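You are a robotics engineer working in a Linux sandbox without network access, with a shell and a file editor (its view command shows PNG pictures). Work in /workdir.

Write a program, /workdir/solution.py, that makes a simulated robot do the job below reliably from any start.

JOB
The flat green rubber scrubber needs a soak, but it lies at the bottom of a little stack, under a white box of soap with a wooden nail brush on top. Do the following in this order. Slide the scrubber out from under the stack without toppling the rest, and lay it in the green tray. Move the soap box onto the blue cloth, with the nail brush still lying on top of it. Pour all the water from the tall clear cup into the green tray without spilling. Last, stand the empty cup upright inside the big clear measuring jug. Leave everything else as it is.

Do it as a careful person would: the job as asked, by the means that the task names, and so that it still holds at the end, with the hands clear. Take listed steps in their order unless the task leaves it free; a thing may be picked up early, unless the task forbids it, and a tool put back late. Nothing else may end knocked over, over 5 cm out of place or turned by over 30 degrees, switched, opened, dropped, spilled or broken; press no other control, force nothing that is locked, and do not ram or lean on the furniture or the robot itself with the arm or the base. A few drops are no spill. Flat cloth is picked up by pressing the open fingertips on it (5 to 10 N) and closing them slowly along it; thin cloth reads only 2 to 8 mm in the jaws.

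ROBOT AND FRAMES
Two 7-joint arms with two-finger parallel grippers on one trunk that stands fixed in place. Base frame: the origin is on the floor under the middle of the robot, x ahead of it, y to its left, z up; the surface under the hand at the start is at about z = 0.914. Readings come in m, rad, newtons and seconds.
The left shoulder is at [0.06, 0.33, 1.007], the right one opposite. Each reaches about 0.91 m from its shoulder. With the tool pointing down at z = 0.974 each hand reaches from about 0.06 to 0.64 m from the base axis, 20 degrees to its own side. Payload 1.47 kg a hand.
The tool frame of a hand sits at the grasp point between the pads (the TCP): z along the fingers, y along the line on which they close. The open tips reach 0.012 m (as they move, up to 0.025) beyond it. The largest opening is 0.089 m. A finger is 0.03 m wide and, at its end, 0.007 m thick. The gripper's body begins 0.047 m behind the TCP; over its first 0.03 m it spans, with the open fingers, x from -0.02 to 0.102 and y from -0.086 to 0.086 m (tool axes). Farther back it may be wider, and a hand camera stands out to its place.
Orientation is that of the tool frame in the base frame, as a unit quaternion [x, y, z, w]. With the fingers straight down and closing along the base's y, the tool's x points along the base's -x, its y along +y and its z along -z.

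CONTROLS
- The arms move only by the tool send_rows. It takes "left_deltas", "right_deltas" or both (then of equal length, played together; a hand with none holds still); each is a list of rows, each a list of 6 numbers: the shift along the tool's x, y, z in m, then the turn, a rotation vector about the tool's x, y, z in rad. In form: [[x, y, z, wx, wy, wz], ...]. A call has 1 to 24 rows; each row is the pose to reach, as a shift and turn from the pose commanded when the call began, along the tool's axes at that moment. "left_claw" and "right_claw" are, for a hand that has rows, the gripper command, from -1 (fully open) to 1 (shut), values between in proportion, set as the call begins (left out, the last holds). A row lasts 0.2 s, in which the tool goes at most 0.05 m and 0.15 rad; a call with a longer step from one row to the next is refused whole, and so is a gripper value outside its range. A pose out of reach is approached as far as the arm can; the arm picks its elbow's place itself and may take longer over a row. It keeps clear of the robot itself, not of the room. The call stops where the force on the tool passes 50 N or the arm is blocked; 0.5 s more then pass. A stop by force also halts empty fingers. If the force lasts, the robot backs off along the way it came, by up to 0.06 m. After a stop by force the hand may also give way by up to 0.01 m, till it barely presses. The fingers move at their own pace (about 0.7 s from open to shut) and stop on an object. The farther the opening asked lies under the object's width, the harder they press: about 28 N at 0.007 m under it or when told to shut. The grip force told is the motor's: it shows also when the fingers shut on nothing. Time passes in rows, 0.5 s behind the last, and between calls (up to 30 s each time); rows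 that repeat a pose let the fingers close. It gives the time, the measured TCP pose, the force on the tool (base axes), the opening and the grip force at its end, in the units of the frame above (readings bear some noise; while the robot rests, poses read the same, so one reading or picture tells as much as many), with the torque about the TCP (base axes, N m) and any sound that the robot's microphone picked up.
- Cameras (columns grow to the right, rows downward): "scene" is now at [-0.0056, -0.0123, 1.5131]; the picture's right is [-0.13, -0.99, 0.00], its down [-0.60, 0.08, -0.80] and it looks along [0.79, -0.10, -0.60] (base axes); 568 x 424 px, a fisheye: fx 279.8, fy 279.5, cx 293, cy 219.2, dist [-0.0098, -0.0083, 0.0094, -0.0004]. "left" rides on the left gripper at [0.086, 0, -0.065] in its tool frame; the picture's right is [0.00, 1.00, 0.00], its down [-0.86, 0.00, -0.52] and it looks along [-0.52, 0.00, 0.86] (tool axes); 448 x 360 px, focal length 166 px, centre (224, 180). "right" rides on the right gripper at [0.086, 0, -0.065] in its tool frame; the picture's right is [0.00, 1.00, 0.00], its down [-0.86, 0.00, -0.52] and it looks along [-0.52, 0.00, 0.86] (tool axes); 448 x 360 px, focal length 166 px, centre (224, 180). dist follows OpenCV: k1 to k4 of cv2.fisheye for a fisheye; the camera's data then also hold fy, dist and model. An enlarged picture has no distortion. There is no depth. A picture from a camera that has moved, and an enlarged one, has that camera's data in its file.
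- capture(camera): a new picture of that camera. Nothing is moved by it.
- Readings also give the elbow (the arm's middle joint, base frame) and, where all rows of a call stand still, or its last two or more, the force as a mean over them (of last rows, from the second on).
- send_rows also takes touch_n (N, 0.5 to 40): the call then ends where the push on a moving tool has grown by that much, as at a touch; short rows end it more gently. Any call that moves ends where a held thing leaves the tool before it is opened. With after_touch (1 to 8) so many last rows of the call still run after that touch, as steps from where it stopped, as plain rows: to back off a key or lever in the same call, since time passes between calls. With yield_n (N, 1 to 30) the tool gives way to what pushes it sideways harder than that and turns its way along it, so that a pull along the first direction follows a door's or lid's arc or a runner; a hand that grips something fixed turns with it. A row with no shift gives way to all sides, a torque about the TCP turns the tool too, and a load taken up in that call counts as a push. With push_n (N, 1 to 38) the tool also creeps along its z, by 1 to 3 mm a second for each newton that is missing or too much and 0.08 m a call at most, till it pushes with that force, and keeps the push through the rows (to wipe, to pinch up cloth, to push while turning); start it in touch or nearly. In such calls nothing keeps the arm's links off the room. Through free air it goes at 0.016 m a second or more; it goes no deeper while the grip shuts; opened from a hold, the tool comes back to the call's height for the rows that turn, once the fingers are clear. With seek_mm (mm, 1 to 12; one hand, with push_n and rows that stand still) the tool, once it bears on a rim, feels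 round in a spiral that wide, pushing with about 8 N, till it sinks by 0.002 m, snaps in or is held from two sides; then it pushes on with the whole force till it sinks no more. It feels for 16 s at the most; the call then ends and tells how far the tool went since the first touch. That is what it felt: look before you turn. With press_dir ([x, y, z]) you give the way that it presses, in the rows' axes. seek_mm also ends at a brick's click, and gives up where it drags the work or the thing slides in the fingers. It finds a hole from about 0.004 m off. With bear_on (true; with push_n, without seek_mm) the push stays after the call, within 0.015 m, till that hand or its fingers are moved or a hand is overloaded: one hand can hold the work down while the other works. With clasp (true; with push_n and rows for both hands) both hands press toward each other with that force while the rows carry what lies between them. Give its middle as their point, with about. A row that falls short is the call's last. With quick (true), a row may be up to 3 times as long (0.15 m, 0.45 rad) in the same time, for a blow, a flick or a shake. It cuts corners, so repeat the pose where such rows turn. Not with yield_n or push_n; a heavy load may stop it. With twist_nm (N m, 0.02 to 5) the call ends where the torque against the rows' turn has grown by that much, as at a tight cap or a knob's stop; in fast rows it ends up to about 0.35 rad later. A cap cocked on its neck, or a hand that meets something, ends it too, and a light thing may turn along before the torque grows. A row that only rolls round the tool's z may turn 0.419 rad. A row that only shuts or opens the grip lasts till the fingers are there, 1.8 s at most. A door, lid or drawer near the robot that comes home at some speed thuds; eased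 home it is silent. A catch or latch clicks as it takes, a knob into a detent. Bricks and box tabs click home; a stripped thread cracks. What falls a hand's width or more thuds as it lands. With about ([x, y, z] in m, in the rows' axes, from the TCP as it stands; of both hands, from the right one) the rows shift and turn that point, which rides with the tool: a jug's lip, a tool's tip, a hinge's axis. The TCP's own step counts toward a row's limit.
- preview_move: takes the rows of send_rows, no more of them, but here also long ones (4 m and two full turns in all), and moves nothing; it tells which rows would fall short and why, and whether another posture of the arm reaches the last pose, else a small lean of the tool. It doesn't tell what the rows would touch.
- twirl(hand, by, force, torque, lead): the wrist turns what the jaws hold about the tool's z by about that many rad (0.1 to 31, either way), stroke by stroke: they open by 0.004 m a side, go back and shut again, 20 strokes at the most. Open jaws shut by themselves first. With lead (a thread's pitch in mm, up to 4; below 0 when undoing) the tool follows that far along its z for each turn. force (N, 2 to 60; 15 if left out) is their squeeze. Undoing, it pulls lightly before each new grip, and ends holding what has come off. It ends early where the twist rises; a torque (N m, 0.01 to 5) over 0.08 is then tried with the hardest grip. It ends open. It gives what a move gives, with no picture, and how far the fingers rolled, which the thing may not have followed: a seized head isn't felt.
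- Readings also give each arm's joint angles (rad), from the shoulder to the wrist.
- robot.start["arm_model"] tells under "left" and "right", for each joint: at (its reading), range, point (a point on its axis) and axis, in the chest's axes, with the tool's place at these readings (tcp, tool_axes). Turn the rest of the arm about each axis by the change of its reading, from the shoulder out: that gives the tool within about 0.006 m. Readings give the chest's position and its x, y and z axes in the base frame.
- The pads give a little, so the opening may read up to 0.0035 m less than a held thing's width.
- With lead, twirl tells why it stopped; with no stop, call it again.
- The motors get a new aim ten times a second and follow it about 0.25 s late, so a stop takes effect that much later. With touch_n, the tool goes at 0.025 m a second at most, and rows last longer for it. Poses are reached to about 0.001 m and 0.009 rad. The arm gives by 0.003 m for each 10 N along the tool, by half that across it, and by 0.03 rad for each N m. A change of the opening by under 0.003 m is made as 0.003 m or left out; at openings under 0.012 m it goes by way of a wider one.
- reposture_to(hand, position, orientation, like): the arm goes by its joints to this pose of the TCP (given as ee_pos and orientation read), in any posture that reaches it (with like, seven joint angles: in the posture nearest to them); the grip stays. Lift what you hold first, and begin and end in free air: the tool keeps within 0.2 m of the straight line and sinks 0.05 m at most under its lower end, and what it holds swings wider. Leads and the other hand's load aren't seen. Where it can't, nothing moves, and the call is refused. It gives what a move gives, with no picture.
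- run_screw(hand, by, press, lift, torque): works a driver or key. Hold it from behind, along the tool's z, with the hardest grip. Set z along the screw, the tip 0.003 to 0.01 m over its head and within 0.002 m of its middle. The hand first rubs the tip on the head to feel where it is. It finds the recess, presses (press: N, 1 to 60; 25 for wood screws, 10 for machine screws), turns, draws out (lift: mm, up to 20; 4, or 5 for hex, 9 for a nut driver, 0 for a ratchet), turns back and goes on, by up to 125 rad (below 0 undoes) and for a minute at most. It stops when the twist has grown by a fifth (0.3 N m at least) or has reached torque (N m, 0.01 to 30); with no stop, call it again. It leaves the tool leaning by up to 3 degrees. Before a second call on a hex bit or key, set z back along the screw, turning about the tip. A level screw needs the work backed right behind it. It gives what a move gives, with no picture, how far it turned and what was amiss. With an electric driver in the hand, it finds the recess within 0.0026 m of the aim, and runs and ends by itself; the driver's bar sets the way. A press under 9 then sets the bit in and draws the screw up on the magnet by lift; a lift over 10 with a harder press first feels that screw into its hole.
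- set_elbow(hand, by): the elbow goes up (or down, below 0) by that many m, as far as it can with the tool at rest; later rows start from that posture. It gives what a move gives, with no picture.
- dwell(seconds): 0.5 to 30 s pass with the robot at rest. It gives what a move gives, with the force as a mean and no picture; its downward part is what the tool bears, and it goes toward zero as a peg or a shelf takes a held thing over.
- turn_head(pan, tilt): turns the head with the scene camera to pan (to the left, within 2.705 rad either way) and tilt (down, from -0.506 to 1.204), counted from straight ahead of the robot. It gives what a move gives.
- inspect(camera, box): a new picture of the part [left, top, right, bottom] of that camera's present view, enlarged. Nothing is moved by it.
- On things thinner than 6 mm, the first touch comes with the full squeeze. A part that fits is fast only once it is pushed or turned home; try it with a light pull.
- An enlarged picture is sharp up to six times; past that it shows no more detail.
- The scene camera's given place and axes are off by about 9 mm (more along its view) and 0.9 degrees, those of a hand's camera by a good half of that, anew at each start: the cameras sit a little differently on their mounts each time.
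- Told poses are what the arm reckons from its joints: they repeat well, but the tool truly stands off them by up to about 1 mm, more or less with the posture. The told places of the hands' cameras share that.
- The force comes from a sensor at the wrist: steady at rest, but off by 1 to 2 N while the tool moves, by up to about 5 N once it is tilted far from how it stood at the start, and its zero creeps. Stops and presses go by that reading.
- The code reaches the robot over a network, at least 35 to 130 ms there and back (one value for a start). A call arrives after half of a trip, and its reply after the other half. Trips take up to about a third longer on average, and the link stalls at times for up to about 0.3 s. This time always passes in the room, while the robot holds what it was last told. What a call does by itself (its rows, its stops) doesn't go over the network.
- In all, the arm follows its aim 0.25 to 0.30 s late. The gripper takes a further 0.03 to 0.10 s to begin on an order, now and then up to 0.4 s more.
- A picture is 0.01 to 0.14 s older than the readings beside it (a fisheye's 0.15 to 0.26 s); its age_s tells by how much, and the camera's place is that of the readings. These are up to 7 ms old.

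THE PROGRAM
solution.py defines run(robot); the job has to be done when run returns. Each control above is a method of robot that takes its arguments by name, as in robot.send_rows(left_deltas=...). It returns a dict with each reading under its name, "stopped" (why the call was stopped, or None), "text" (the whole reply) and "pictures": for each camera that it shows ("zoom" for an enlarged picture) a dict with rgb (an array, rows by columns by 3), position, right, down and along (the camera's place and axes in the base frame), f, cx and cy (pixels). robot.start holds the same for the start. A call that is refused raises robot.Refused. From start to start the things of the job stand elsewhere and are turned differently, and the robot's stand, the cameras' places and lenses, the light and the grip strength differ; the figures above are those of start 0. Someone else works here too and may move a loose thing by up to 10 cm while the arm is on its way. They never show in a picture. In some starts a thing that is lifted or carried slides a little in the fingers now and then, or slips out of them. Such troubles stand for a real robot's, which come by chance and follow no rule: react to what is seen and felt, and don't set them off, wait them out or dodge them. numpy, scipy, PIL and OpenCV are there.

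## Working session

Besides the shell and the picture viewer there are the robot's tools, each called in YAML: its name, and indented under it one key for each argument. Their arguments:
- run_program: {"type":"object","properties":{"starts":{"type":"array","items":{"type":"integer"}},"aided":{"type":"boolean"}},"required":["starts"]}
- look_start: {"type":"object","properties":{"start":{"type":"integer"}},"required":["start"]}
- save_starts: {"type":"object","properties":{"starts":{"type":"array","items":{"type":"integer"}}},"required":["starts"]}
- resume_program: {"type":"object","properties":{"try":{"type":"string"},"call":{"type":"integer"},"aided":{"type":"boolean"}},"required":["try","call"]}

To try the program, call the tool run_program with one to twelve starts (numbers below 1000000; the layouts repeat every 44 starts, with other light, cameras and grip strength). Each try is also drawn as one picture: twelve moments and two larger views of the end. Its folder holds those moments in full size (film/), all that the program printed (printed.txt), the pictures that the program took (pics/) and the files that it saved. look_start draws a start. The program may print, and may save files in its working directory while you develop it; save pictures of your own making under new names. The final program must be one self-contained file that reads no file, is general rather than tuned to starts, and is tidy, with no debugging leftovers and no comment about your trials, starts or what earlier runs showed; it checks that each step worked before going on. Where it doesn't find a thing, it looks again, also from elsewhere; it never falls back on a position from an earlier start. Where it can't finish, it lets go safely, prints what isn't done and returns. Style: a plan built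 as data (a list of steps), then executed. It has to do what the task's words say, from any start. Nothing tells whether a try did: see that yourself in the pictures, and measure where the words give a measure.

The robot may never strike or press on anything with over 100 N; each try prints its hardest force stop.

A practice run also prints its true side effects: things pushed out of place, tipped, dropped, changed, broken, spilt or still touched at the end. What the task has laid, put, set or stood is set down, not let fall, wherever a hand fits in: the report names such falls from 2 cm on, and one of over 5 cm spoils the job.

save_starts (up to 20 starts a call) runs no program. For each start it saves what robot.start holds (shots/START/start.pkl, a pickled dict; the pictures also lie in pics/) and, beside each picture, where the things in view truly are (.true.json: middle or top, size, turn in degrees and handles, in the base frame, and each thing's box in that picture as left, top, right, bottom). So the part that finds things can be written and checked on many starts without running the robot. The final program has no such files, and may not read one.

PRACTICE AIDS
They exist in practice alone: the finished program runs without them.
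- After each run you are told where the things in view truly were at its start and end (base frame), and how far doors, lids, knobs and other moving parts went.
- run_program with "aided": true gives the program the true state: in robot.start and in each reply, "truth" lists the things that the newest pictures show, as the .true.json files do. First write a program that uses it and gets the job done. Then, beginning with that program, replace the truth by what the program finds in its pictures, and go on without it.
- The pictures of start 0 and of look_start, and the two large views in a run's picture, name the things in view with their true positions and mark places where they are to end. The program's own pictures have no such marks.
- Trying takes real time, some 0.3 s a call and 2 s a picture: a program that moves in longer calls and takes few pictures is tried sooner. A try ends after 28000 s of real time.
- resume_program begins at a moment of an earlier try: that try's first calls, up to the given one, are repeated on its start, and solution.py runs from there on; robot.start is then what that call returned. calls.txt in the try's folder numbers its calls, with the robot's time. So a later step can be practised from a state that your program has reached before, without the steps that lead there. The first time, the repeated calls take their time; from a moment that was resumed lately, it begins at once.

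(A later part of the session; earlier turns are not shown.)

View /workdir/dev/end41a.png

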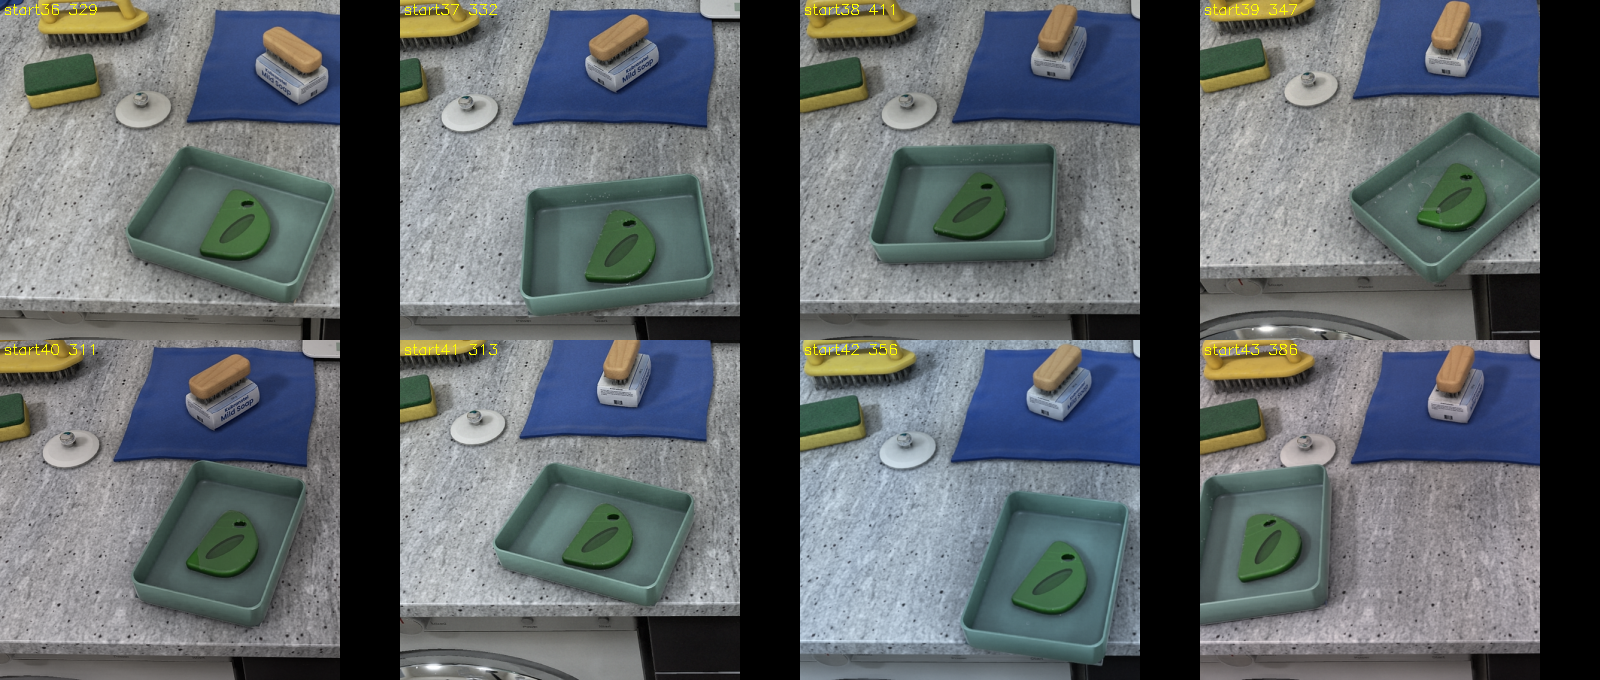

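View /workdir/dev/end41b.png

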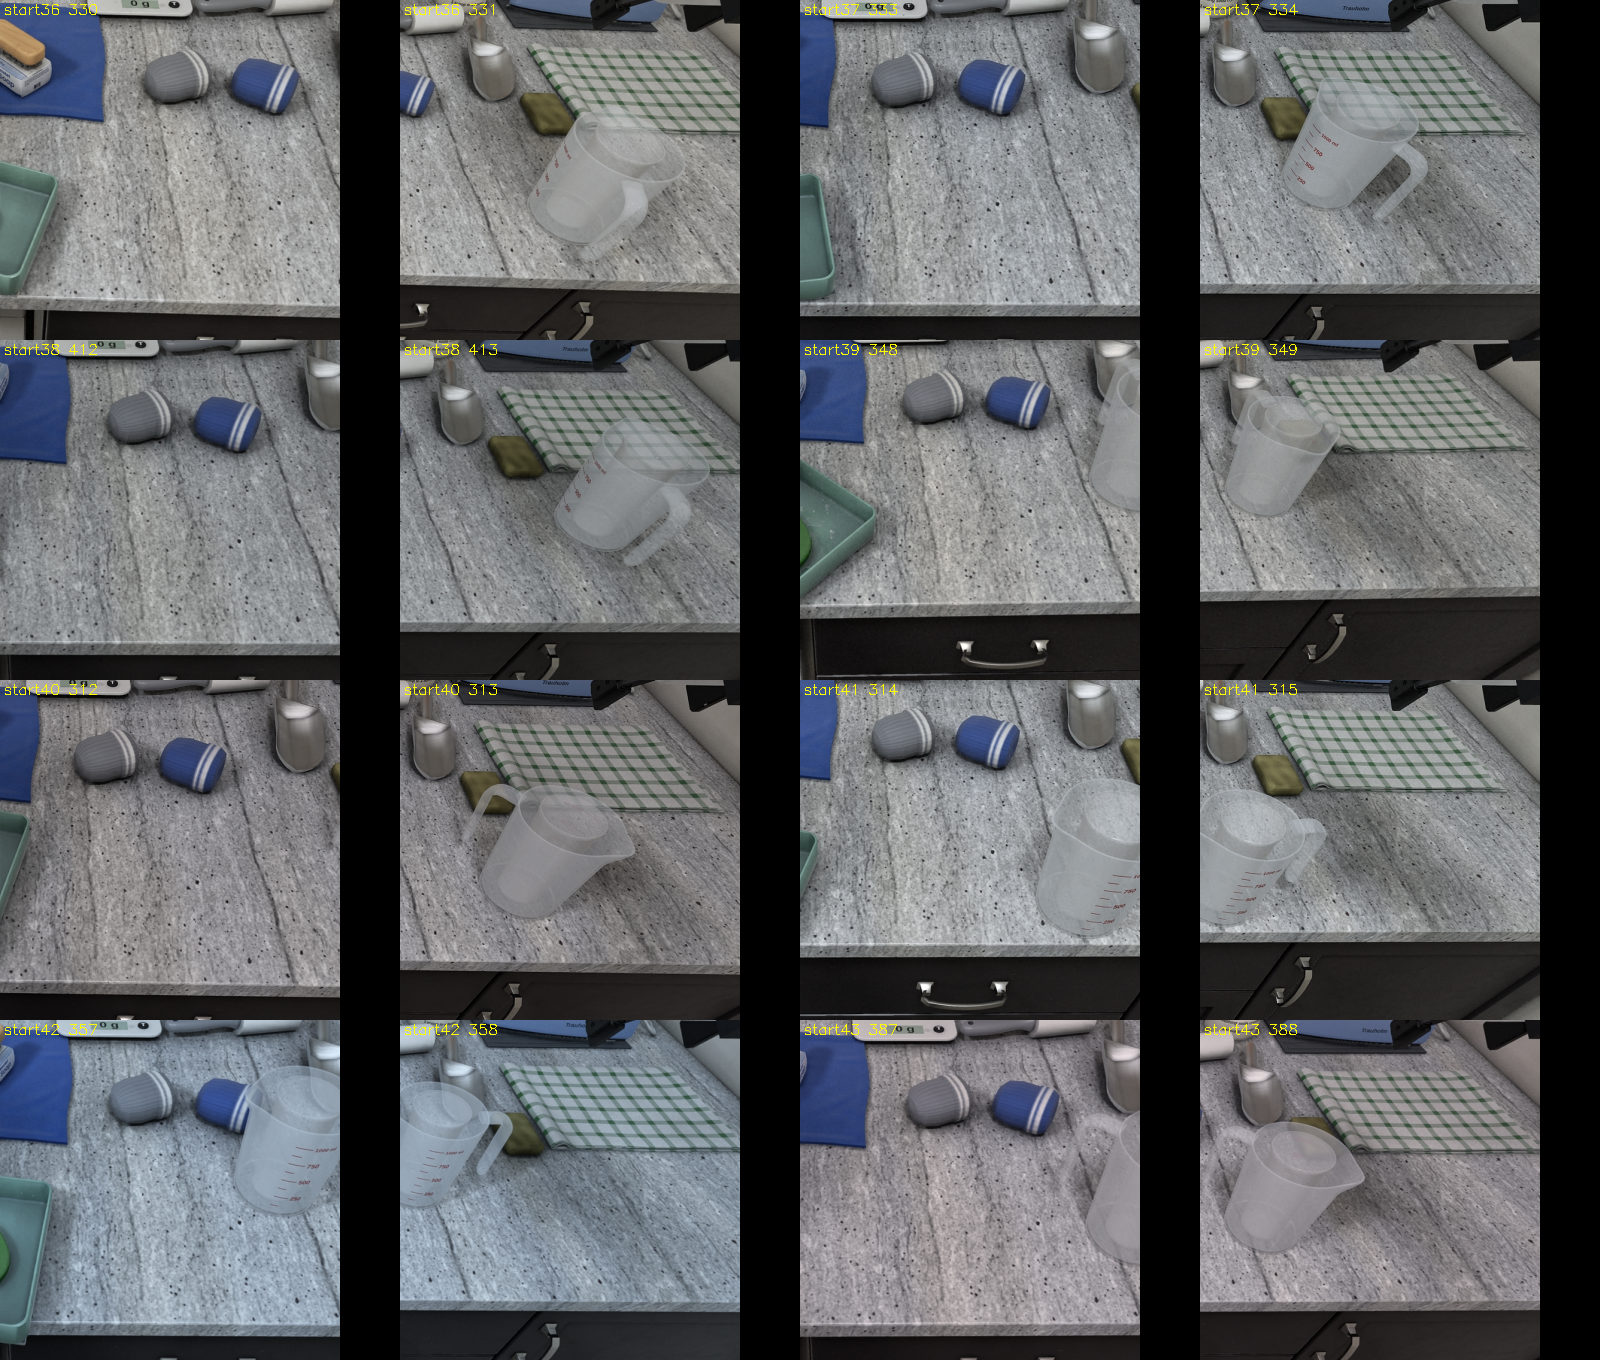

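```bash
cd /workdir && sed -n 420,900p solution.py
```

```text
        for view in views:
            toward, edge, _ = self.facing(view, origins, axes)
            curves = [(self.rim * np.exp(2j * np.pi * np.arange(120).reshape(10, 12) / 120), self.height),
                      (self.foot * np.exp(1j * np.linspace(-1.4, 1.4, 36).reshape(3, 12)), 0.003)]
            curves += [(self.radius(heights) * np.exp(1j * side * edge), heights) for side in (-1, 1)]
            points = origins + np.concatenate([lift(toward * flat, z) for flat, z in curves], 1) @ axes
            strengths.append(edge_strength(view, points).mean(1))
        return np.mean(strengths, 0)

    def rim_strength(self, views, floor, places):
        """How clearly one of the views shows the whole rim, with the vessel standing at the best of these places."""
        rims = lift(placed(places, self.rim * np.exp(2j * np.pi * np.arange(120) / 120)), floor + self.height)
        return max(np.median(edge_strength(view, rims.reshape(-1, 10, 12, 3)), 1).max() for view in views)

    def fit(self, views, guess):
        origins, axes = self.frames(guess[None])
        axis = (origins + np.outer(np.linspace(0, self.height, 5), UP) @ axes)[0]
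        views = [view for view in views if view.sample(view.free, view.project(axis)).mean() > 0.5]
        if not views:
            return guess, 0.0
        for span, step in [(0.018, 0.003)] * 2 + [(0.003, 0.001)] if self.lying else [(0.018, 0.0012), (0.0012, 0.0004)]:
            guess = best_near(lambda poses: self.edges(views, poses) + 0.3 * self.veil(views, poses), guess,
                              (span, span, 800 * span * self.lying), (step, step, 1000 * step))
        return guess, (self.edges(views, guess[None])[0] + self.veil(views, guess[None])[0]) / 2

    def search(self, views, floor, places):
        """The pose that suits the pictures best, and how well, tried at the first place and where the speckle is dullest."""
        if self.lying:
            places = (places[::3, None] + np.outer(np.arange(0, 360, 20), UP)).reshape(-1, 3)
        guesses = [places[0], *peaks(places, scores_of(partial(self.veil, views), places), 0.04, 4)]
        guesses += [guess + 180 * UP for guess in guesses if self.lying]
        fits = [self.fit(views, guess) for guess in guesses]
        if self.lying:
            pose = max(fits, key=lambda fit: fit[1])[0]
            fits += [self.fit(views, pose + turn_z(pose[2]) @ [along, 0, turn]) for along in (-0.035, 0.035) for turn in (0, 180)]
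        return max(fits, key=lambda fit: fit[1])


SCRUBBER = Prism(np.array([(48.5, -1.4), (44.8, 4.7), (40, 8.4), (-32.2, 40.1), (-35.5, 40.4), (-38.8, 38), (-43.1, 24.8),
                           (-47.5, 9.5), (-48.8, -2.5), (-47.1, -14.6), (-42.7, -23.3), (-33.3, -32.1), (-21.3, -37.5),
                           (-7, -40.4), (7.2, -38.6), (21.4, -33.2), (32.4, -25.5), (41.8, -16.8), (47.2, -8)]) / 1000,
                 0.002, 0.012, 233, 9, 0.7, 360)
BRUSH_ON_BOX = Prism(rounded(0.095, 0.036, 0.012), 0.053, 0.065, 304, 12, 0.36, 180)
TRAY = Prism(rounded(0.2, 0.15, 0.014), 0.004, 0.04, 193, 18, 0.14, 180, enough=0.7)
CLOTH = Prism(rounded(0.265, 0.265, 0.004), 0.002, 0.004, 126, 12, 0.5, 90, enough=0.7)
CUP = Vessel(0.027, 0.0364, 0.145)
FALLEN_CUP = Vessel(0.027, 0.0364, 0.145, lying=True)
UPTURNED_CUP = Vessel(0.0364, 0.027, 0.145)
JUG = Vessel(0.05, 0.0597, 0.145)
FLOOR_PLAN = ((0.2, 0.95), (-0.85, 0.85), 0.002)


def bare_counter(views):
    """Where views from different places agree on the speckle, so that nothing opaque lies there."""
    grains = [counter_grain(view, grid(*FLOOR_PLAN), FLOOR_PLAN[2]) for view in views]
    grains = [(np.tanh(grain / 0.03), bare) for grain, bare in grains]
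    agreed, votes = 0, 0.2
    for (a, (grain_a, bare_a)), (b, (grain_b, bare_b)) in itertools.combinations(zip(views, grains), 2):
        if np.linalg.norm(a.eye - b.eye) > 0.1:
            match = blur(grain_a * grain_b, 4) / np.sqrt(blur(grain_a ** 2, 4) * blur(grain_b ** 2, 4) + 1e-4)
            agreed, votes = agreed + np.maximum(match, 0) ** 2 * (bare_a & bare_b), votes + (bare_a & bare_b)
    bare = cv2.morphologyEx((agreed / votes > 0.17).astype(np.uint8), cv2.MORPH_OPEN, np.ones((7, 7)))
    return cv2.morphologyEx(bare, cv2.MORPH_CLOSE, np.ones((11, 11)))


def skew(a):
    return np.array([[0, -a[2], a[1]], [a[2], 0, -a[0]], [-a[1], a[0], 0.0]])


def chain(link, start, end, radius, count):
    return [(link, *np.add(start, np.subtract(end, start) * t), radius) for t in np.linspace(0, 1, count)]


# Balls that cover the links of an arm that points straight up: link, place from the shoulder, radius.
LINK_BALLS = np.array(
    chain(1, (0, -0.03, 0), (0, 0.03, 0), 0.075, 2) + chain(1, (0, 0, 0.08), (0, 0, 0.22), 0.065, 3)
    + chain(2, (0.053, -0.035, 0.293), (0.053, 0.035, 0.293), 0.06, 2)
    + chain(3, (0.01, 0, 0.35), (-0.025, 0, 0.41), 0.06, 2) + chain(3, (-0.025, 0, 0.47), (-0.025, 0, 0.58), 0.052, 3)
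    + chain(4, (-0.025, -0.03, 0.636), (-0.025, 0.03, 0.636), 0.05, 2)
    + chain(5, (-0.101, 0, 0.63), (-0.101, 0, 0.72), 0.045, 3) + chain(5, (-0.06, 0, 0.636), (-0.06, 0, 0.67), 0.045, 2))


def tip_reach(opening):
    """How far the fingertips stand out beyond the TCP."""
    return np.sqrt(0.055 ** 2 - (opening / 2 - 0.0082) ** 2) - 0.030


def hand_balls(opening):
    """Balls that cover a gripper with its camera, in the tool frame; the fingers come first."""
    y, tip = opening / 2, tip_reach(opening)
    sides = (-1, 1)
    balls = [(x, s * (y + 0.0035), tip - back, 0.0035) for s in sides for x in (-0.0125, 0, 0.0125) for back in (0.003, 0.012)]
    balls += [(x, s * (y + 0.007), tip - back, 0.007) for s in sides for x in (-0.009, 0.009) for back in (0.022, 0.034)]
    balls += [(x, s * (y + 0.01), tip - 0.046, 0.009) for s in sides for x in (-0.007, 0.007)]
    for s in sides:
        balls += [(0, s * (y + 0.024), tip - 0.063, 0.011), (0, s * (0.046 + 0.68 * y), 1.4 * tip - 0.09, 0.011),
                  (0, s * (0.04 + 0.45 * y), 0.7 * tip - 0.093, 0.011), (0, s * 0.026, -0.08, 0.029), (0, s * 0.02, -0.113, 0.035)]
        balls += [(x, s * out, -0.059, 0.012) for x in (-0.012, 0.012) for out in (0.012, 0.041)]
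    balls += [(0, 0, -0.155, 0.05), (-0.04, 0, -0.105, 0.026), (0.094, 0, -0.085, 0.022), (0.06, 0, -0.115, 0.011)]
    return np.array(balls)


FINGER_BALLS, SEEN_BALLS, HAND_BALLS = 24, 42, 46


class Arm:
    """Kinematics of one arm, for many postures at once."""

    def __init__(self, model, chest):
        self.ref = np.array(model["at"])
        self.low, self.high = np.array(model["range"]).T
        self.points = np.array(model["point"]) + chest
        self.axes = np.array([unit(a) for a in model["axis"]])
        self.cross = np.array([skew(a) for a in self.axes])
        self.tcp = np.array(model["tcp"]) + chest
        self.tool = Rot.from_matrix(np.array(model["tool_axes"]).T).as_matrix()
        self.shoulder = self.points[0]
        turn, shift = self.links(np.zeros((1, 7)))
        self.ball_link = LINK_BALLS[:, 0].astype(int)
        upright = LINK_BALLS[:, 1:4] + self.shoulder - shift[0, self.ball_link]
        self.ball_place = np.einsum("bji,bj->bi", turn[0, self.ball_link], upright)

    def links(self, q):
        turn, shift = np.tile(np.eye(3), (len(q), 1, 1)), np.zeros((len(q), 3))
        turns, shifts = [], []
        for i, k in enumerate(self.cross):
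            angle = (q[:, i] - self.ref[i])[:, None, None]
            after = turn @ (np.eye(3) + np.sin(angle) * k + (1 - np.cos(angle)) * (k @ k))
            turn, shift = after, shift + (turn - after) @ self.points[i]
            turns.append(turn)
            shifts.append(shift)
        return np.stack(turns, 1), np.stack(shifts, 1)

    def pose(self, q):
        turn, shift = self.links(q)
        return turn[:, 6] @ self.tcp + shift[:, 6], turn[:, 6] @ self.tool

    def track(self, q, pos, rot, rounds=2):
        """The postures that the least joint motion from q gives at these poses, and by how much they miss."""
        for left in range(rounds, -1, -1):
            turn, shift = self.links(q)
            at = turn[:, 6] @ self.tcp + shift[:, 6]
            error = np.hstack([pos - at, Rot.from_matrix(rot @ (turn[:, 6] @ self.tool).transpose(0, 2, 1)).as_rotvec()])
            if not left:
                return q, np.linalg.norm(error * [1, 1, 1, 0.2, 0.2, 0.2], axis=1)
            axes = np.einsum("njab,jb->nja", turn, self.axes)
            points = np.einsum("njab,jb->nja", turn, self.points) + shift
            jac = np.concatenate([np.cross(axes, at[:, None] - points), axes], 2)
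            step = (jac @ np.linalg.solve(jac.transpose(0, 2, 1) @ jac + 1e-4 * np.eye(6), error[..., None]))[..., 0]
            q = q + step / np.maximum(1, np.abs(step).max(1, keepdims=True) / 0.5)

    def balls(self, q, opening):
        """Middles and radii of the balls that cover the hand and then the links."""
        turn, shift = self.links(q)
        hand = hand_balls(opening)
        on_hand = np.einsum("nab,kb->nka", turn[:, 6], hand[:, :3] @ self.tool.T + self.tcp) + shift[:, 6, None]
        on_links = np.einsum("nkab,kb->nka", turn[:, self.ball_link], self.ball_place) + shift[:, self.ball_link]
        return np.concatenate([on_hand, on_links], 1), np.r_[hand[:, 3], LINK_BALLS[:, 4]]

    def glide(self, q, pos, rot, step=0.025):
        """Yields the postures on the straight way from the postures q to these poses, and by how much they miss."""
        start, start_rot = self.pose(q)
        turn = Rot.from_matrix(rot @ start_rot.transpose(0, 2, 1)).as_rotvec()
        count = int(max(np.linalg.norm(pos - start, axis=1).max(), np.linalg.norm(turn, axis=1).max() / 6) / step) + 1
        for part in np.arange(1, count + 1) / count:
            q, miss = self.track(q, start + part * (pos - start), Rot.from_rotvec(part * turn).as_matrix() @ start_rot)
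            yield q, miss

    def reach(self, q, pos, rot):
        """Postures like q at these poses, with the roll of the tool left to the last joint."""
        roll = np.radians(twist(self.pose(q)[1].transpose(0, 2, 1) @ rot))
        q = q + np.outer(roll * (self.axes[6] @ self.tool[:, 2]), np.eye(7)[6])
        for q, _ in self.glide(q, pos, rot, 0.04):
            pass
        q = self.track(q, pos, rot, 4)[0]
        q[:, 6] = wrap(q[:, 6], 2 * np.pi)
        return q

    def swivels(self, q, angles):
        """Postures with the tool where q has it and the elbow swung to the sides."""
        pos, rot = self.pose(q[None])
        postures = np.tile(q, (len(angles), 1))
        for _ in range(20):
            postures[:, 0] += np.array(angles) / 10
            postures = self.track(postures, pos, rot)[0]
        return postures


HIGH = COUNTER + 0.26
HEAD = {"pan": 0.0, "tilt": 0.85}
HAND_CAMERA = np.array([0.086, 0, -0.065])
PALM_EDGE = np.array([-0.02, 0, -0.047])


def home(hand):
    return np.array([0.45, 0.44 * HANDS[hand], 1.22]), tool(0, 60)


def between(start, end, parts):
    turn = Rot.from_matrix(end[1] @ start[1].T).as_rotvec()
    return [(start[0] + part * (end[0] - start[0]), Rot.from_rotvec(part * turn).as_matrix() @ start[1]) for part in parts]


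def row_count(start, end, pace):
    """The rows that a move needs at this pace, in metres a row; a turn may go three times as fast, in radians."""
    angle = Rot.from_matrix(end[1] @ start[1].T).magnitude()
    return int(max(np.linalg.norm(end[0] - start[0]), angle / 3) / pace) + 1


class Rig:
    """The robot's controls in terms of the base frame."""

    def __init__(self, robot):
        self.robot = robot
        self.readings = dict(robot.start)
        self.arms = {hand: Arm(robot.start["arm_model"][hand], np.array(robot.start["chest position"])) for hand in HANDS}
        self.aims = {hand: self.pose(hand) for hand in HANDS}
        self.mounts = {camera: np.zeros(6) for camera in ("scene", *HANDS)}
        self.rested = False
        self.head_picture = None
        self.homes = {}
        for hand, arm in self.arms.items():
            pos, rot = home(hand)
            self.homes[hand] = arm.reach(np.array([[0, -0.62, 0, 2.07, 0, 1.18, 0]]), pos[None], rot[None])[0]

    def call(self, control, **arguments):
        try:
            reply = getattr(self.robot, control)(**arguments)
        except self.robot.Refused as refusal:
            raise Trouble(f"{control} was refused: {refusal}") from None
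        self.readings.update(reply)
        self.rested = control in ("dwell", "capture", "inspect")
        return reply

    def pose(self, hand):
        return np.array(self.readings[f"{hand}_ee_pos"]), Rot.from_quat(self.readings[f"{hand}_orientation"]).as_matrix()

    def joints(self, hand):
        return np.array(self.readings[f"{hand}_joint angles"])

    def width(self, hand):
        return self.readings[f"{hand}_grip_width"]

    def balls(self, hand):
        middles, radii = self.arms[hand].balls(self.joints(hand)[None], self.width(hand))
        return middles[0], radii

    def high_over(self, hand, point, rot, radius=0.52):
        """A place in free air over a point, drawn in so that the wrist is within this radius of the shoulder."""
        wrist = at_height(point - 0.3 * rot[:, 2] - self.arms[hand].shoulder, 0)
        return at_height(point - wrist * max(1 - radius / np.linalg.norm(wrist), 0), HIGH)

    def weight(self, hand):
        return -self.call("dwell", seconds=1.0)[f"{hand}_force"][2]

    def follow(self, hand, poses, touch=None, push=None):
        """Plays the poses as rows. Tells whether a touch ended them; any other stop is a trouble."""
        feel = {name: force for name, force in (("touch_n", touch), ("push_n", push)) if force}
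        for first in range(0, len(poses), 24):
            (origin, axes), part = self.aims[hand], poses[first:first + 24]
            rows = [np.r_[(pos - origin) @ axes, Rot.from_matrix(axes.T @ rot).as_rotvec()].tolist() for pos, rot in part]
            stopped = self.call("send_rows", **{f"{hand}_deltas": rows}, **feel)["stopped"]
            arrived = not stopped and np.linalg.norm(self.pose(hand)[0] - part[-1][0]) < 0.008
            self.aims[hand] = part[-1] if arrived else self.pose(hand)
            if touch and stopped and "as much as was asked" in stopped:
                return True
            if not arrived:
                raise Trouble(stopped or f"the {hand} hand fell short")
        return False

    def move(self, hand, pos, rot, pace=0.045, guard=None):
        """A straight move that starts and ends softly; with a guard it must not meet a push of that size."""
        start, end = self.aims[hand], (np.asarray(pos), rot)
        count = int(1.6 * row_count(start, end, pace)) + 1
        count = min(count, max(24, int(1.6 * row_count(start, end, 0.047)) + 1))
        if self.follow(hand, between(start, end, (1 - np.cos(np.pi * np.arange(1, count + 1) / count)) / 2), guard):
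            raise Trouble(f"the {hand} hand met something")

    def sweep(self, hand, stops):
        """Goes through poses without halting; each stop is a position, axes and a pace."""
        poses = [self.aims[hand]]
        for pos, rot, pace in stops:
            count = row_count(poses[-1], (pos, rot), pace)
            poses += between(poses[-1], (pos, rot), np.arange(1, count + 1) / count)
        self.follow(hand, poses[1:])

    def lower(self, hand, depth):
        """Goes down slowly until what is held touches; tells whether it did within this depth."""
        pos, rot = self.aims[hand]
        count = int(depth / 0.0015) + 1
        return self.follow(hand, [(pos - UP * depth * i / count, rot) for i in range(1, count + 1)], touch=3.0)

    def grip(self, hand, opening):
        claw = float(np.clip(1 - 2 * opening / WIDEST, -1, 1))
        self.call("send_rows", **{f"{hand}_deltas": [[0.0] * 6], f"{hand}_claw": claw})
        self.call("dwell", seconds=0.5)
        return self.width(hand)

    def swing(self, hand, pos, rot, posture):
        """Goes by the joints to a pose in free air."""
        stopped = self.call("reposture_to", hand=hand, position=[float(v) for v in pos],
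                            orientation=Rot.from_matrix(rot).as_quat().tolist(), like=posture.tolist())["stopped"]
        self.aims[hand] = self.pose(hand) if stopped else (np.asarray(pos), rot)
        if stopped:
            raise Trouble(stopped)

    def parked(self, hand):
        return np.linalg.norm(self.pose(hand)[0] - home(hand)[0]) < 0.01

    def go_home(self, hand):
        if not self.parked(hand) or np.abs(self.joints(hand) - self.homes[hand]).max() > 0.1:
            self.swing(hand, *home(hand), self.homes[hand])

    def face_counter(self):
        self.call("turn_head", **HEAD)
        self.call("dwell", seconds=0.5)
        self.head_picture = self.call("capture", camera="scene")["pictures"]["scene"]

    def look(self, camera, point=None, radius=0.2):
        """A view from a camera: the whole of a hand's picture, or the part within a radius of a point, enlarged."""
        if not self.rested:
            self.call("dwell", seconds=0.5)
        if point is None:
            picture = self.call("capture", camera=camera)["pictures"][camera]
        else:
            picture = self.call("inspect", camera=camera, box=self.box_around(camera, point, radius))["pictures"]["zoom"]
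        view = View(camera, picture, self.mounts[camera])
        for hand in HANDS:
            middles, radii = self.balls(hand)
            view.hide(*((middles[:SEEN_BALLS], radii[:SEEN_BALLS]) if hand == camera else (middles, radii + 0.005)))
        return view

    def box_around(self, camera, point, radius):
        picture = self.head_picture if camera == "scene" else self.robot.start["pictures"][camera]
        size = np.array(np.shape(picture["rgb"])[1::-1])
        eye, axes = np.array(picture["position"]), np.array([picture[axis] for axis in ("right", "down", "along")])
        if camera != "scene":
            then = Rot.from_quat(self.robot.start[f"{camera}_orientation"]).as_matrix()
            pos, rot = self.pose(camera)
            eye, axes = pos + rot @ HAND_CAMERA, axes @ then @ rot.T
        local = Rot.from_rotvec(self.mounts[camera][:3]).apply(axes @ (point - eye) - self.mounts[camera][3:])
        if picture.get("model") == "fisheye":
            off_axis = np.linalg.norm(local[:2]) + 1e-9
            slope, half = local[:2] / off_axis * np.arctan2(off_axis, local[2]), radius / np.linalg.norm(local) * np.ones(2)
        else:
            slope, half = local[:2] / max(local[2], 0.02), radius / max(local[2], 0.02) * size / size[1]
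        half = np.clip(half * picture["f"], size / 12, size / 2)
        middle = np.clip([picture["cx"], picture["cy"]] + picture["f"] * slope, half, size - half)
        return [int(round(v)) for v in (*(middle - half), *(middle + half))]


def over(level, points, top):
    """The distance to an upright body from the level distance to its outline."""
    above = points[..., 2] - top
    return np.hypot(np.maximum(level, 0), np.maximum(above, 0)) + np.minimum(np.maximum(level, above), 0)


@dataclass(frozen=True)
class Block:
    """An upright part of a thing, with a rounded rectangle for an outline; a hollow one is only a wall."""
    length: float
    width: float
    height: float
    corner: float
    hollow: bool = False

    def level(self, flat):
        x, y = np.abs(flat.real) - self.width / 2 + self.corner, np.abs(flat.imag) - self.length / 2 + self.corner
        return np.hypot(np.maximum(x, 0), np.maximum(y, 0)) + np.minimum(np.maximum(x, y), 0) - self.corner

    @cached_property
    def corners(self):
        ring = rounded(self.length, self.width, self.corner)[1::3]
        return np.array([(x, y, z) for x, y in ring for z in (0, self.height)])


@dataclass
class Thing:
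    """A thing of the job, with where it was last seen and the height that it stands on."""
    look: object
    blocks: tuple
    deck: float = 0.0
    wanted: float = 0.02
    soft: bool = False
    floor: float = COUNTER
    pose: np.ndarray = None

    def base(self):
        return at_height(self.pose, self.floor)

    def spot(self, x, y, z):
        """A point given in the thing's own axes."""
        return self.base() + turn_z(self.pose[2]) @ [x, y, z]

    def corners(self):
        return self.base() + np.vstack([block.corners for block in self.blocks]) @ turn_z(self.pose[2]).T

    def flat(self, points):
        return (points[..., 0] + 1j * points[..., 1] - complex(*self.pose[:2])) * np.exp(-1j * np.radians(self.pose[2]))

    def level(self, points):
        return np.minimum.reduce([block.level(self.flat(points)) for block in self.blocks])

    def distance(self, points):
        flat, distances = self.flat(points), []
        for block in self.blocks:
            level = block.level(flat)
            distances.append(over(np.abs(level + 0.001) - 0.001 if block.hollow else level, points, self.floor + block.height))
        return np.minimum.reduce(distances)


@dataclass(frozen=True)
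class Balls:
    """A body covered by balls."""
    middles: np.ndarray
    radii: np.ndarray
    wanted, soft = 0.03, False

    def distance(self, points):
        gaps = cdist(points.reshape(-1, 3), self.middles) - self.radii
        return gaps.min(1).reshape(points.shape[:-1])


@dataclass(frozen=True)
class Clutter:
    """The low things about the counter that are no part of the job, as a map of level distances to them."""
    gaps: np.ndarray
    wanted, soft = 0.015, True

    def level(self, points):
        cells = ((points[..., :2] - [FLOOR_PLAN[0][0], FLOOR_PLAN[1][0]]) / FLOOR_PLAN[2]).astype(int)
        cells = np.clip(cells, 0, np.array(self.gaps.shape) - 1)
        return self.gaps[cells[..., 0], cells[..., 1]]

    def distance(self, points):
        return over(self.level(points), points, COUNTER + 0.06)


class Room:
    """The counter, the walls beside and behind it, and the robot's mast and head."""
    wanted, soft = 0.025, False

    @staticmethod
    def distance(points):
        x, y, z = np.moveaxis(points, -1, 0)
        counter = np.hypot(np.maximum(0.22 - x, 0), np.maximum(z - COUNTER, 0)) + np.minimum(z - COUNTER, 0) * (x > 0.22)
        mast = np.hypot(x + 0.03, y) - np.where(z > 1.4, 0.11, 0.06)
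        return np.minimum.reduce([counter, mast, 0.93 - x, y + 0.79])


@dataclass(frozen=True)
class Leg:
    """The end of a straight move; the fingers and what they hold may touch the bodies named."""
    pos: np.ndarray
    rot: np.ndarray
    touching: tuple = ()
    hold: "Hold" = None
    opening: float = WIDEST


@dataclass(frozen=True)
class Hold:
    """How a thing sits in a hand: its foot, axes and corners in the tool frame, and the opening on it."""
    name: str
    foot: np.ndarray
    axes: np.ndarray
    corners: np.ndarray
    width: float

    @classmethod
    def of(cls, name, thing, pos, rot, width):
        return cls(name, (thing.base() - pos) @ rot, rot.T @ turn_z(thing.pose[2]), (thing.corners() - pos) @ rot, width)

    def leg(self, foot, yaw, touching=(), roll=0):
        """The move that brings the thing's foot to a point, level unless the tool is rolled."""
        rot = turn_z(yaw) @ self.axes.T @ turn_z(roll)
        return Leg(foot - rot @ self.foot, rot, touching, self, self.width)


class Planner:
    """Rehearses routes on a model of the arm and picks the one that keeps best clear of everything."""
```

```bash
cd /workdir && sed -n 900,1300p solution.py
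```

```text
    """Rehearses routes on a model of the arm and picks the one that keeps best clear of everything."""

    def __init__(self, rig):
        self.rig = rig
        self.seeds = {hand: arm.swivels(rig.homes[hand], (0, 0.3, -0.3, 0.65, -0.65)) for hand, arm in rig.arms.items()}

    def choose(self, hand, route_for, options, bodies, swing=False, strict=True, limit=np.inf):
        """The best of the options, which map the arguments of route_for to a cost, and the posture to swing to first.

        A route that starts with a swing keeps some reach to spare, as it is planned again later.
        Unless strict, the least bad route is taken where none is clear."""
        if not options:
            raise NoWay(f"no place for the {hand} hand to go")
        arm, now = self.rig.arms[hand], self.rig.joints(hand)
        bodies = {"room": Room, "other arm": Balls(*self.rig.balls(other_than(hand))), **bodies}
        seeds = self.seeds[hand] if swing else now[None]
        keys = [key for key in options for _ in seeds]
        routes = [route for route in (route_for(*key) for key in options) for _ in seeds]
        first = np.tile(seeds, (len(options), 1))
        wanted = {"reach": 0.002, "range": 0.3, "stretch": 0.55, "pace": 0.25, **{name: body.wanted for name, body in bodies.items()}}
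        least = {name: np.full(len(keys), np.inf) for name in wanted}
        firm = {name: 0.28 if swing and name == "stretch" else 0
                for name in wanted if strict and not (name in bodies and bodies[name].soft)}
        alive = np.arange(len(keys))
        if swing:
            first = arm.reach(first, np.array([route[0].pos for route in routes]), np.array([route[0].rot for route in routes]))
            for part in np.linspace(0.2, 0.8, 4):
                self.measure(arm, now + part * (first - now), [route[0] for route in routes], bodies, least, alive)
        q = first
        for index in range(len(routes[0])):
            legs, before = [routes[i][index] for i in alive], q
            for q, miss in arm.glide(q, np.array([leg.pos for leg in legs]), np.array([leg.rot for leg in legs])):
                self.measure(arm, q, legs, bodies, least, alive)
                for name, value in (("reach", 0.002 - miss), ("pace", 0.5 - np.abs(q - before).max(1)), ("stretch", q[:, 3] - 0.45),
                                    ("range", np.minimum(q - arm.low, arm.high - q).min(1) - 0.06)):
                    least[name][alive] = np.minimum(least[name][alive], value)
                before = q
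            going = np.all([np.isfinite(q).all(1)] + [least[name][alive] > floor for name, floor in firm.items()], 0)
            q, alive = q[going], alive[going]
            if not len(alive):
                raise NoWay(f"no clear way for the {hand} hand")
        costs = sum(np.maximum(1 - least[name][alive] / room, 0) ** 2 for name, room in wanted.items())
        costs = costs + [options[keys[i]] for i in alive] + 0.02 * np.abs(first[alive] - self.rig.homes[hand]).sum(1)
        if costs.min() > limit:
            raise NoWay(f"too little room for the {hand} hand")
        best = alive[costs.argmin()]
        return keys[best], first[best]

    @staticmethod
    def measure(arm, q, legs, bodies, least, which):
        """Lowers the least clearances by those of these postures."""
        hold, grasping = legs[0].hold, FINGER_BALLS
        points, radii = arm.balls(q, legs[0].opening)
        radii[HAND_BALLS:] += 0.008
        if hold:
            pos, rot = arm.pose(q)
            load = np.array([leg.hold.corners for leg in legs]) @ rot.transpose(0, 2, 1) + pos[:, None]
            points, radii = np.concatenate([load, points], 1), np.r_[np.zeros(len(hold.corners)), radii]
            grasping += len(hold.corners)
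        for name, body in bodies.items():
            if not hold or name != hold.name:
                skip = grasping if name in legs[0].touching else 0
                least[name][which] = np.minimum(least[name][which], (body.distance(points[:, skip:]) - radii[skip:]).min(1))


PORTABLE = ("scrubber", "box", "cup")
FALLEN = ("fallen cup", "upturned cup")


class Scene:
    """Where the things of the job are. The white box is told by the brush that lies on it."""

    def __init__(self, rig):
        self.rig = rig
        self.things = {
            "box": Thing(BRUSH_ON_BOX, (Block(0.092, 0.062, 0.034, 0.003), Block(0.095, 0.036, 0.068, 0.012)), floor=COUNTER + 0.013),
            "scrubber": Thing(SCRUBBER, (Block(0.081, 0.098, 0.014, 0.035),), deck=0.013, wanted=0.01),
            "tray": Thing(TRAY, (Block(0.2, 0.15, 0.04, 0.014, hollow=True),), deck=0.004),
            "cloth": Thing(CLOTH, (Block(0.265, 0.265, 0.005, 0.004),), deck=0.005),
            "jug": Thing(JUG, (Block(0.12, 0.12, JUG.height, 0.06, hollow=True),), deck=0.004, wanted=0.03),
            "cup": Thing(CUP, (Block(0.073, 0.073, CUP.height, 0.0365),), wanted=0.035),
            "fallen cup": Thing(FALLEN_CUP, (Block(0.073, CUP.height, 0.07, 0.004),), wanted=0.01),
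            "upturned cup": Thing(UPTURNED_CUP, (Block(0.073, 0.073, CUP.height, 0.0365),), wanted=0.035)}
        self.holds = {}
        self.seen = set()
        self.doubt = False
        self.clutter = Clutter(np.ones((1, 1)))
        self.front_edge = 0.0

    def overview(self):
        return [self.rig.look("scene", np.array([0.51, y, COUNTER])) for y in (0.5, 0.16, -0.16, -0.5)]

    def roam(self):
        """Views of the counter from both hands, each from three places."""
        views = []
        for hand, side in HANDS.items():
            for eye, heading in (((0.53, 0.45, 1.27), 40), ((0.49, 0.3, 1.32), 0), ((0.53, 0.12, 1.27), -40)):
                rot = tool(side * heading, 60)
                self.rig.move(hand, np.multiply(eye, (1, side, 1)) - rot @ HAND_CAMERA, rot)
                views.append(self.rig.look(hand))
            self.rig.move(hand, *home(hand))
        return views

    def survey(self):
        """Trues the cameras up against each other, and maps the counter's edge and what else lies on it."""
        views = self.roam() + self.overview()
        mounts, misfit = calibrate(views)
        if misfit > 0.0005:
            raise Trouble("the cameras do not agree")
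        self.rig.mounts = mounts
        self.refresh(views[-4:])
        plan, bare = grid(*FLOOR_PLAN), bare_counter(views) > 0
        self.front_edge = plan[np.argmax(bare.mean(1) > 0.2), 0, 0]
        bare |= plan[..., 0] < self.front_edge + 0.04
        for thing in self.known().values():
            bare |= thing.level(plan) < 0.045
        taken = cv2.morphologyEx((~bare).astype(np.uint8), cv2.MORPH_OPEN, np.ones((11, 11)))
        self.clutter = Clutter(cv2.distanceTransform(1 - taken, cv2.DIST_L2, 5) * FLOOR_PLAN[2])

    def known(self):
        """The things that have been found, with those in a hand moved to where it has them."""
        for hand, hold in self.holds.items():
            pos, rot = self.rig.aims[hand]
            foot = pos + rot @ hold.foot
            self.things[hold.name].pose = np.array([*foot[:2], twist(rot @ hold.axes)])
            self.things[hold.name].floor = foot[2]
        return {name: thing for name, thing in self.things.items() if thing.pose is not None}

    def bodies(self):
        """All that an arm is to keep clear of; the jug's handle may stand off it in any direction."""
        bodies = {**self.known(), "clutter": self.clutter}
        if "jug" in bodies:
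            bodies["handle"] = replace(bodies["jug"], blocks=(Block(0.2, 0.2, 0.135, 0.1),), soft=True, wanted=0.04)
        return bodies

    def floor_at(self, name, point):
        decks = [thing.deck for other, thing in self.known().items() if other != name and thing.level(point) < 0]
        return COUNTER + max(decks, default=0)

    def middle(self):
        """A place that both hands reach well."""
        return np.array([self.front_edge + 0.15, -0.12])

    def room(self, name, points):
        """The level distance from these points to anything but the thing named."""
        return np.min([body.level(points) for other, body in self.bodies().items() if other != name], 0)

    def free_spots(self, name, near, count=5):
        """A few bare places for a thing, the best first."""
        spots = grid((self.front_edge + 0.08, 0.62), (-0.44, 0.6), 0.04).reshape(-1, 3)
        room = self.room(name, spots)
        costs = np.linalg.norm(spots[:, :2] - near[:2], axis=1) + 3 * np.maximum(0.09 - room, 0)
        return [spots[i] for i in np.argsort(costs) if room[i] > 0.055][:count]

    def find(self, name, views, just_seen=False):
        """Looks for a thing near where it was, then all over the counter; tells how well it fits, or 0 if not found.

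        For a thing that was just seen, a fainter fit will do if it is at the same place."""
        thing, known = self.things[name], self.known()
        opaque = {"box", *(hold.name for hold in self.holds.values())} & set(known) - {name}
        views = [view.without(*(known[other].corners() for other in opaque)) for view in views]
        areas = [((0.56, 0, 0), (0.3, 0.72, 0))]
        if thing.pose is not None:
            areas.insert(0, (thing.pose, (0.12, 0.12, 0)))
        for middle, spans in areas:
            places = np.vstack([middle, around(middle, spans, (0.01, 0.01, 1))])
            if name in ("cup", *FALLEN) and "jug" in known:
                places = places[(known["jug"].level(places) > 0.02) & (self.clutter.level(places) > 0) & (places[:, 0] > self.front_edge)]
            pose, quality = thing.look.search(views, thing.floor, places) if len(places) else (middle, 0)
            if quality > (0.33 if just_seen and apart(pose, thing.pose) < 0.004 else 0.5):
                before = 0 if thing.pose is None else thing.pose[2]
                thing.pose = np.array([*pose[:2], before + wrap(pose[2] - before, thing.look.period)])
                return quality
        return 0

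    def refresh(self, views=None):
        views = views or self.overview()
        for name in FALLEN:
            self.things[name].pose = None
        self.seen = {name for name in self.things if name not in FALLEN and self.find(name, views)}
        for name in self.seen.intersection(PORTABLE):
            if "scrubber" in self.seen or name != "box":
                self.things[name].floor = self.floor_at(name, self.things[name].base())

    def require(self, *names):
        """The things named; those that the head did not see are looked for from the hands too."""
        missing = [name for name in names if name not in self.seen]
        views = self.roam() + self.overview() if missing else []
        for name in missing:
            if not self.find(name, views):
                raise Trouble(f"the {name} is not to be seen")
            self.seen.add(name)
        return [self.things[name] for name in names]

    def glance(self, hand, point, radius):
        """A view from a parked hand that is turned toward a point for the while, and bent up at the wrist for a far one."""
        pos, rot = home(hand)
        distance, bearing = apart(point, pos), np.degrees(np.arctan2(point[1] - pos[1], point[0] - pos[0]))
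        heading = np.clip(bearing, -60, 60) if distance > 0.15 else 0
        turned = tool(heading, np.interp(distance, (0.35, 0.7), (60, 35)))
        self.rig.move(hand, pos + 0.2 * (turned - turn_z(heading) @ rot)[:, 2], turned)
        view = self.rig.look(hand, point, radius)
        self.rig.move(hand, pos, rot)
        return view

    def sight(self, hand, name):
        """Looks at a thing closely, with the other hand's help if need be; tells how far it has moved."""
        thing = self.things[name]
        before, corners = thing.pose, thing.corners()
        middle = (corners.min(0) + corners.max(0)) / 2
        radius = np.linalg.norm(corners - middle, axis=1).max()
        views = [self.rig.look(hand, middle, radius + 0.03), self.rig.look("scene", middle, radius + 0.09)]
        other = other_than(hand)
        if not (self.find(name, views, just_seen=True)
                or self.rig.parked(other) and self.find(name, [*views, self.glance(other, middle, radius + 0.09)])):
            raise Trouble(f"the {name} is no longer to be seen")
        return apart(thing.pose, before) + 0.025 * np.radians(abs(thing.pose[2] - before[2]))

    def attitude(self, usual, *others):
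        """Which of these attitudes a thing is in; where there is doubt, all cameras have a say."""
        if usual in self.seen and not self.doubt:
            return usual
        views, last, fits = self.roam() + self.overview(), self.things[usual].pose, {}
        for name in (usual, *others):
            self.things[name].pose = last
            self.find(name, views[-4:])
            fits[name] = self.find(name, views), self.things[name].pose
            self.things[name].pose = None
        best = max(fits, key=lambda name: fits[name][0])
        if not fits[best][0]:
            raise Trouble(f"the {usual} is not to be seen")
        self.things[best].pose, self.doubt = fits[best][1], False
        self.seen.add(best)
        return best


UNDERFOOT = ("room", "clutter", "cloth", "scrubber")
CARRY = COUNTER + 0.08
SLACK = 0.04
ATTEMPTS = 10


def pads_at(point, rot, width):
    """The tool pose with the middle of the fingertips over a point and their lowest corner at its height."""
    return point + UP * 0.015 * abs(rot[2, 0]) - tip_reach(width) * rot[:, 2], rot


def box_by_its_sides(box, end, pitch):
    return pads_at(box.spot(0, -0.018 * end, 0.003), tool(box.pose[2] + 90 * end, pitch), 0.061)


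def box_from_above(box, end, pitch):
    """The pads on both sides of the box's middle, as far down as the brush under the palm allows."""
    rot = tool(box.pose[2] + 90 * end, pitch)
    return at_height(box.base() - tip_reach(0.061) * rot[:, 2], box.floor + 0.072 - (rot @ PALM_EDGE)[2]), rot


def scrubber_by_its_end(scrubber, skew, pitch):
    return pads_at(scrubber.spot(-0.034, 0.002, 0.003), tool(scrubber.pose[2] + 180 + skew, pitch), 0.072)


def scrubber_by_its_middle(scrubber, side, pitch):
    return pads_at(scrubber.spot(-0.0094, -0.0062, 0.0025), tool(scrubber.pose[2] + 65 + 90 * side, pitch), 0.06)


def scrubber_by_its_back(scrubber, along, heading, pitch):
    """The shut fingertips a little above the scrubber."""
    return pads_at(scrubber.spot(along, 0, scrubber.deck + 0.007), tool(scrubber.pose[2] + heading, pitch), 0)


def cup_by_its_waist(cup, heading, pitch):
    rot = tool(heading, pitch)
    return cup.spot(0, 0, 0.085) - 0.008 * rot[:, 2], rot


def cup_by_its_rim(cup, heading, pitch):
    """Only the thin ends of the fingers go below the rim, so that they have room to open inside the jug."""
    rot = tool(heading, pitch)
    return cup.spot(0, 0, CUP.height) + 0.009 * rot[:, 2], rot


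def fallen_cup_by_its_side(cup, pitch, roll, height=0.085):
    """Pitch, roll and height are those that the tool would have with the cup standing."""
    axes = turn_z(cup.pose[2]) @ FALLEN_CUP.axes
    rot = axes @ tool(0, pitch) @ turn_z(roll)
    return cup.spot(*FALLEN_CUP.origin) + height * axes[:, 2] - 0.008 * rot[:, 2], rot


def as_standing(hold):
    """A hold on the fallen cup, told from the foot and the axes that it stands by."""
    return replace(hold, foot=hold.foot + hold.axes @ FALLEN_CUP.origin, axes=hold.axes @ FALLEN_CUP.axes)


def as_lying(hold):
    """A hold on the upturned cup, told as one on the fallen cup that it is once the fingers point down."""
    up, side = hold.axes[:, 2], np.array([0, 1.0, 0])
    axes = np.column_stack([np.cross(up, side), side, -up]) @ FALLEN_CUP.axes.T
    return replace(hold, foot=hold.foot + CUP.height * up - axes @ FALLEN_CUP.origin, axes=axes)


def costs(*choices):
    """All combinations of these choices, each of which maps values to costs, with their summed costs."""
    return {values: sum(choice[value] for choice, value in zip(choices, values)) for values in itertools.product(*choices)}


def near(best, spread, step, cost=0.2):
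    """Angles about the best one, at a cost that grows to the sides."""
    return {best + off: cost * abs(off) / spread for off in np.arange(-spread, spread + 1, step)}


@dataclass(frozen=True)
class Grasp:
    """A way to take hold of a thing: the tool pose for each option, and the openings that show a good grip."""
    name: str
    pose_for: Callable
    options: dict
    widths: tuple
    lean: float = 0.0
    opening: float = WIDEST


HOLD_BOX = Grasp("box", box_by_its_sides, costs({-1: 0, 1: 0}, {42: 0, 37: 0.3, 48: 0.5}), (0.057, 0.065))
PINCH_SCRUBBER = Grasp("scrubber", scrubber_by_its_end, costs({5: 0, 10: 0.3}, {95: 0, 100: 0.3}), (0.062, 0.082), lean=0.03)
PRESS_SCRUBBER_END = Grasp("scrubber", scrubber_by_its_back, costs({-0.027: 0}, near(180, 40, 20), {95: 0, 103: 0.2}), (0, 0), 0.03, 0)
PRESS_SCRUBBER = Grasp("scrubber", scrubber_by_its_back, costs({0: 0}, near(0, 150, 30, 0), {90: 0}), (0, 0), opening=0)
LIFT_SCRUBBER = Grasp("scrubber", scrubber_by_its_middle, costs({-1: 0, 1: 0}, near(90, 10, 10)), (0.056, 0.068))
LIFT_BOX = Grasp("box", box_from_above, costs({-1: 0, 1: 0}, {90: 0, 83: 0.1, 76: 0.35}), (0.057, 0.065))
LIFT_CUP = Grasp("cup", cup_by_its_waist, costs(near(0, 100, 20, 0.1), {20: 0, 14: 0.1}), (0.063, 0.071))
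HANG_CUP = Grasp("cup", cup_by_its_rim, costs(near(0, 60, 30, 0.1), {90: 0, 82: 0.3, 70: 0.6}), (0.068, 0.077))
RAISE_FALLEN_CUP = Grasp("fallen cup", fallen_cup_by_its_side, {(20, 0): 0, (8, 0): 0.1, (35, 0): 0.1, (36, 180): 0.3}, (0.062, 0.072))
LIFT_UPTURNED_CUP = Grasp("upturned cup", cup_by_its_waist, costs(near(0, 100, 20, 0.1), {20: 0, 14: 0.1}), (0.059, 0.068))
FETCH_FALLEN_CUP = Grasp("fallen cup", fallen_cup_by_its_side,
                         costs(near(0, 50, 25), {0: 0, 180: 0}, {0.075: 0, 0.05: 0.1, 0.1: 0.1, 0.03: 0.3}), (0.056, 0.073))


def transfer(hold, thing, foot, yaw):
    """Up, across and down."""
    return [hold.leg(at_height(thing.pose, CARRY), thing.pose[2], UNDERFOOT), hold.leg(at_height(foot, CARRY), yaw),
            hold.leg(foot, yaw, UNDERFOOT)]


def tipped(hold, tray, yaw, roll):
    """The cup rolled about the tool's axis, with its lip over the middle of the tray and as low as is safe."""
    upright = turn_z(yaw) @ hold.axes.T
    axis, side = upright @ turn_z(roll) @ hold.axes[:, 2], np.sign(roll) * upright[:, 1]
    height = np.interp(np.degrees(np.arccos(min(axis[2], 1))), (0, 45, 70, 90, 110), (0.235, 0.18, 0.122, 0.094, 0.08))
    lip = tray.spot(0, 0, height) - 0.008 * side
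    return hold.leg(lip - CUP.rim * unit(axis * axis[2] - UP + 0.001 * side) - CUP.height * axis, yaw, roll=roll)


class Job:
    """The steps of the job and the skills that they share."""

    def __init__(self, robot):
        self.rig = Rig(robot)
        self.scene = Scene(self.rig)
        self.planner = Planner(self.rig)
        self.misses, self.trying = Counter(), None
        self.poured = self.cup_lowered = False

    def reach_for(self, hands, grasp, onward, goals, limit=np.inf):
        """Brings the first of these hands that can to a thing, in a way that suits the route onward; gives the hand and the goal."""
        rig, scene, thing = self.rig, self.scene, self.scene.things[grasp.name]

        def route_for(option, goal):
            pos, rot = grasp.pose_for(thing, *option)
            hover = pos - 0.08 * rot[:, 2] + grasp.lean * rot[:, 0]
            hold, leg = Hold.of(grasp.name, thing, pos, rot, np.mean(grasp.widths)), partial(Leg, opening=grasp.opening)
            return [leg(rig.high_over(hand, hover, rot), rot), leg(hover, rot), leg(pos, rot, (grasp.name, *UNDERFOOT)),
                    *onward(hold, *goal)]

        options = {option: cost + self.misses[grasp.pose_for, option] for option, cost in grasp.options.items()}
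        for hand in hands:
            try:
                key, posture = self.planner.choose(hand, route_for, costs(options, goals), scene.bodies(), swing=True, limit=limit)
                break
            except NoWay:
                if hand == hands[-1]:
                    raise
        high = route_for(*key)[0]
        self.trying = grasp.pose_for, key[0]
        self.misses[self.trying] += 1
        rig.swing(hand, high.pos, high.rot, posture)
        if grasp.opening < WIDEST:
            rig.grip(hand, grasp.opening)
        for part, pace, guard in ((0, 0.03, None), (0.35, 0.006, 4), (0.7, 0.006, 4), (1, 0.004, 4)):
            if scene.sight(hand, grasp.name) > 0.012:
                self.misses.clear()
                raise Trouble(f"the {grasp.name} has been moved")
            _, hover, goal, *_ = route_for(*key)
            rig.move(hand, hover.pos + part * (goal.pos - hover.pos), goal.rot, pace, guard)
        return hand, key[1]

    def pick(self, hands, grasp, onward=lambda hold: [], goals={(): 0}, limit=np.inf):
        """Takes hold of a thing, and tells with which hand."""
        hand, _ = self.reach_for(hands, grasp, onward, goals, limit)
        width = self.rig.grip(hand, grasp.widths[0] - 0.008)
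        if not grasp.widths[0] < width < grasp.widths[1]:
            raise Trouble(f"the {hand} hand did not get hold of the {grasp.name}")
        self.scene.holds[hand] = Hold.of(grasp.name, self.scene.things[grasp.name], *self.rig.aims[hand], width)
        del self.misses[self.trying]
```

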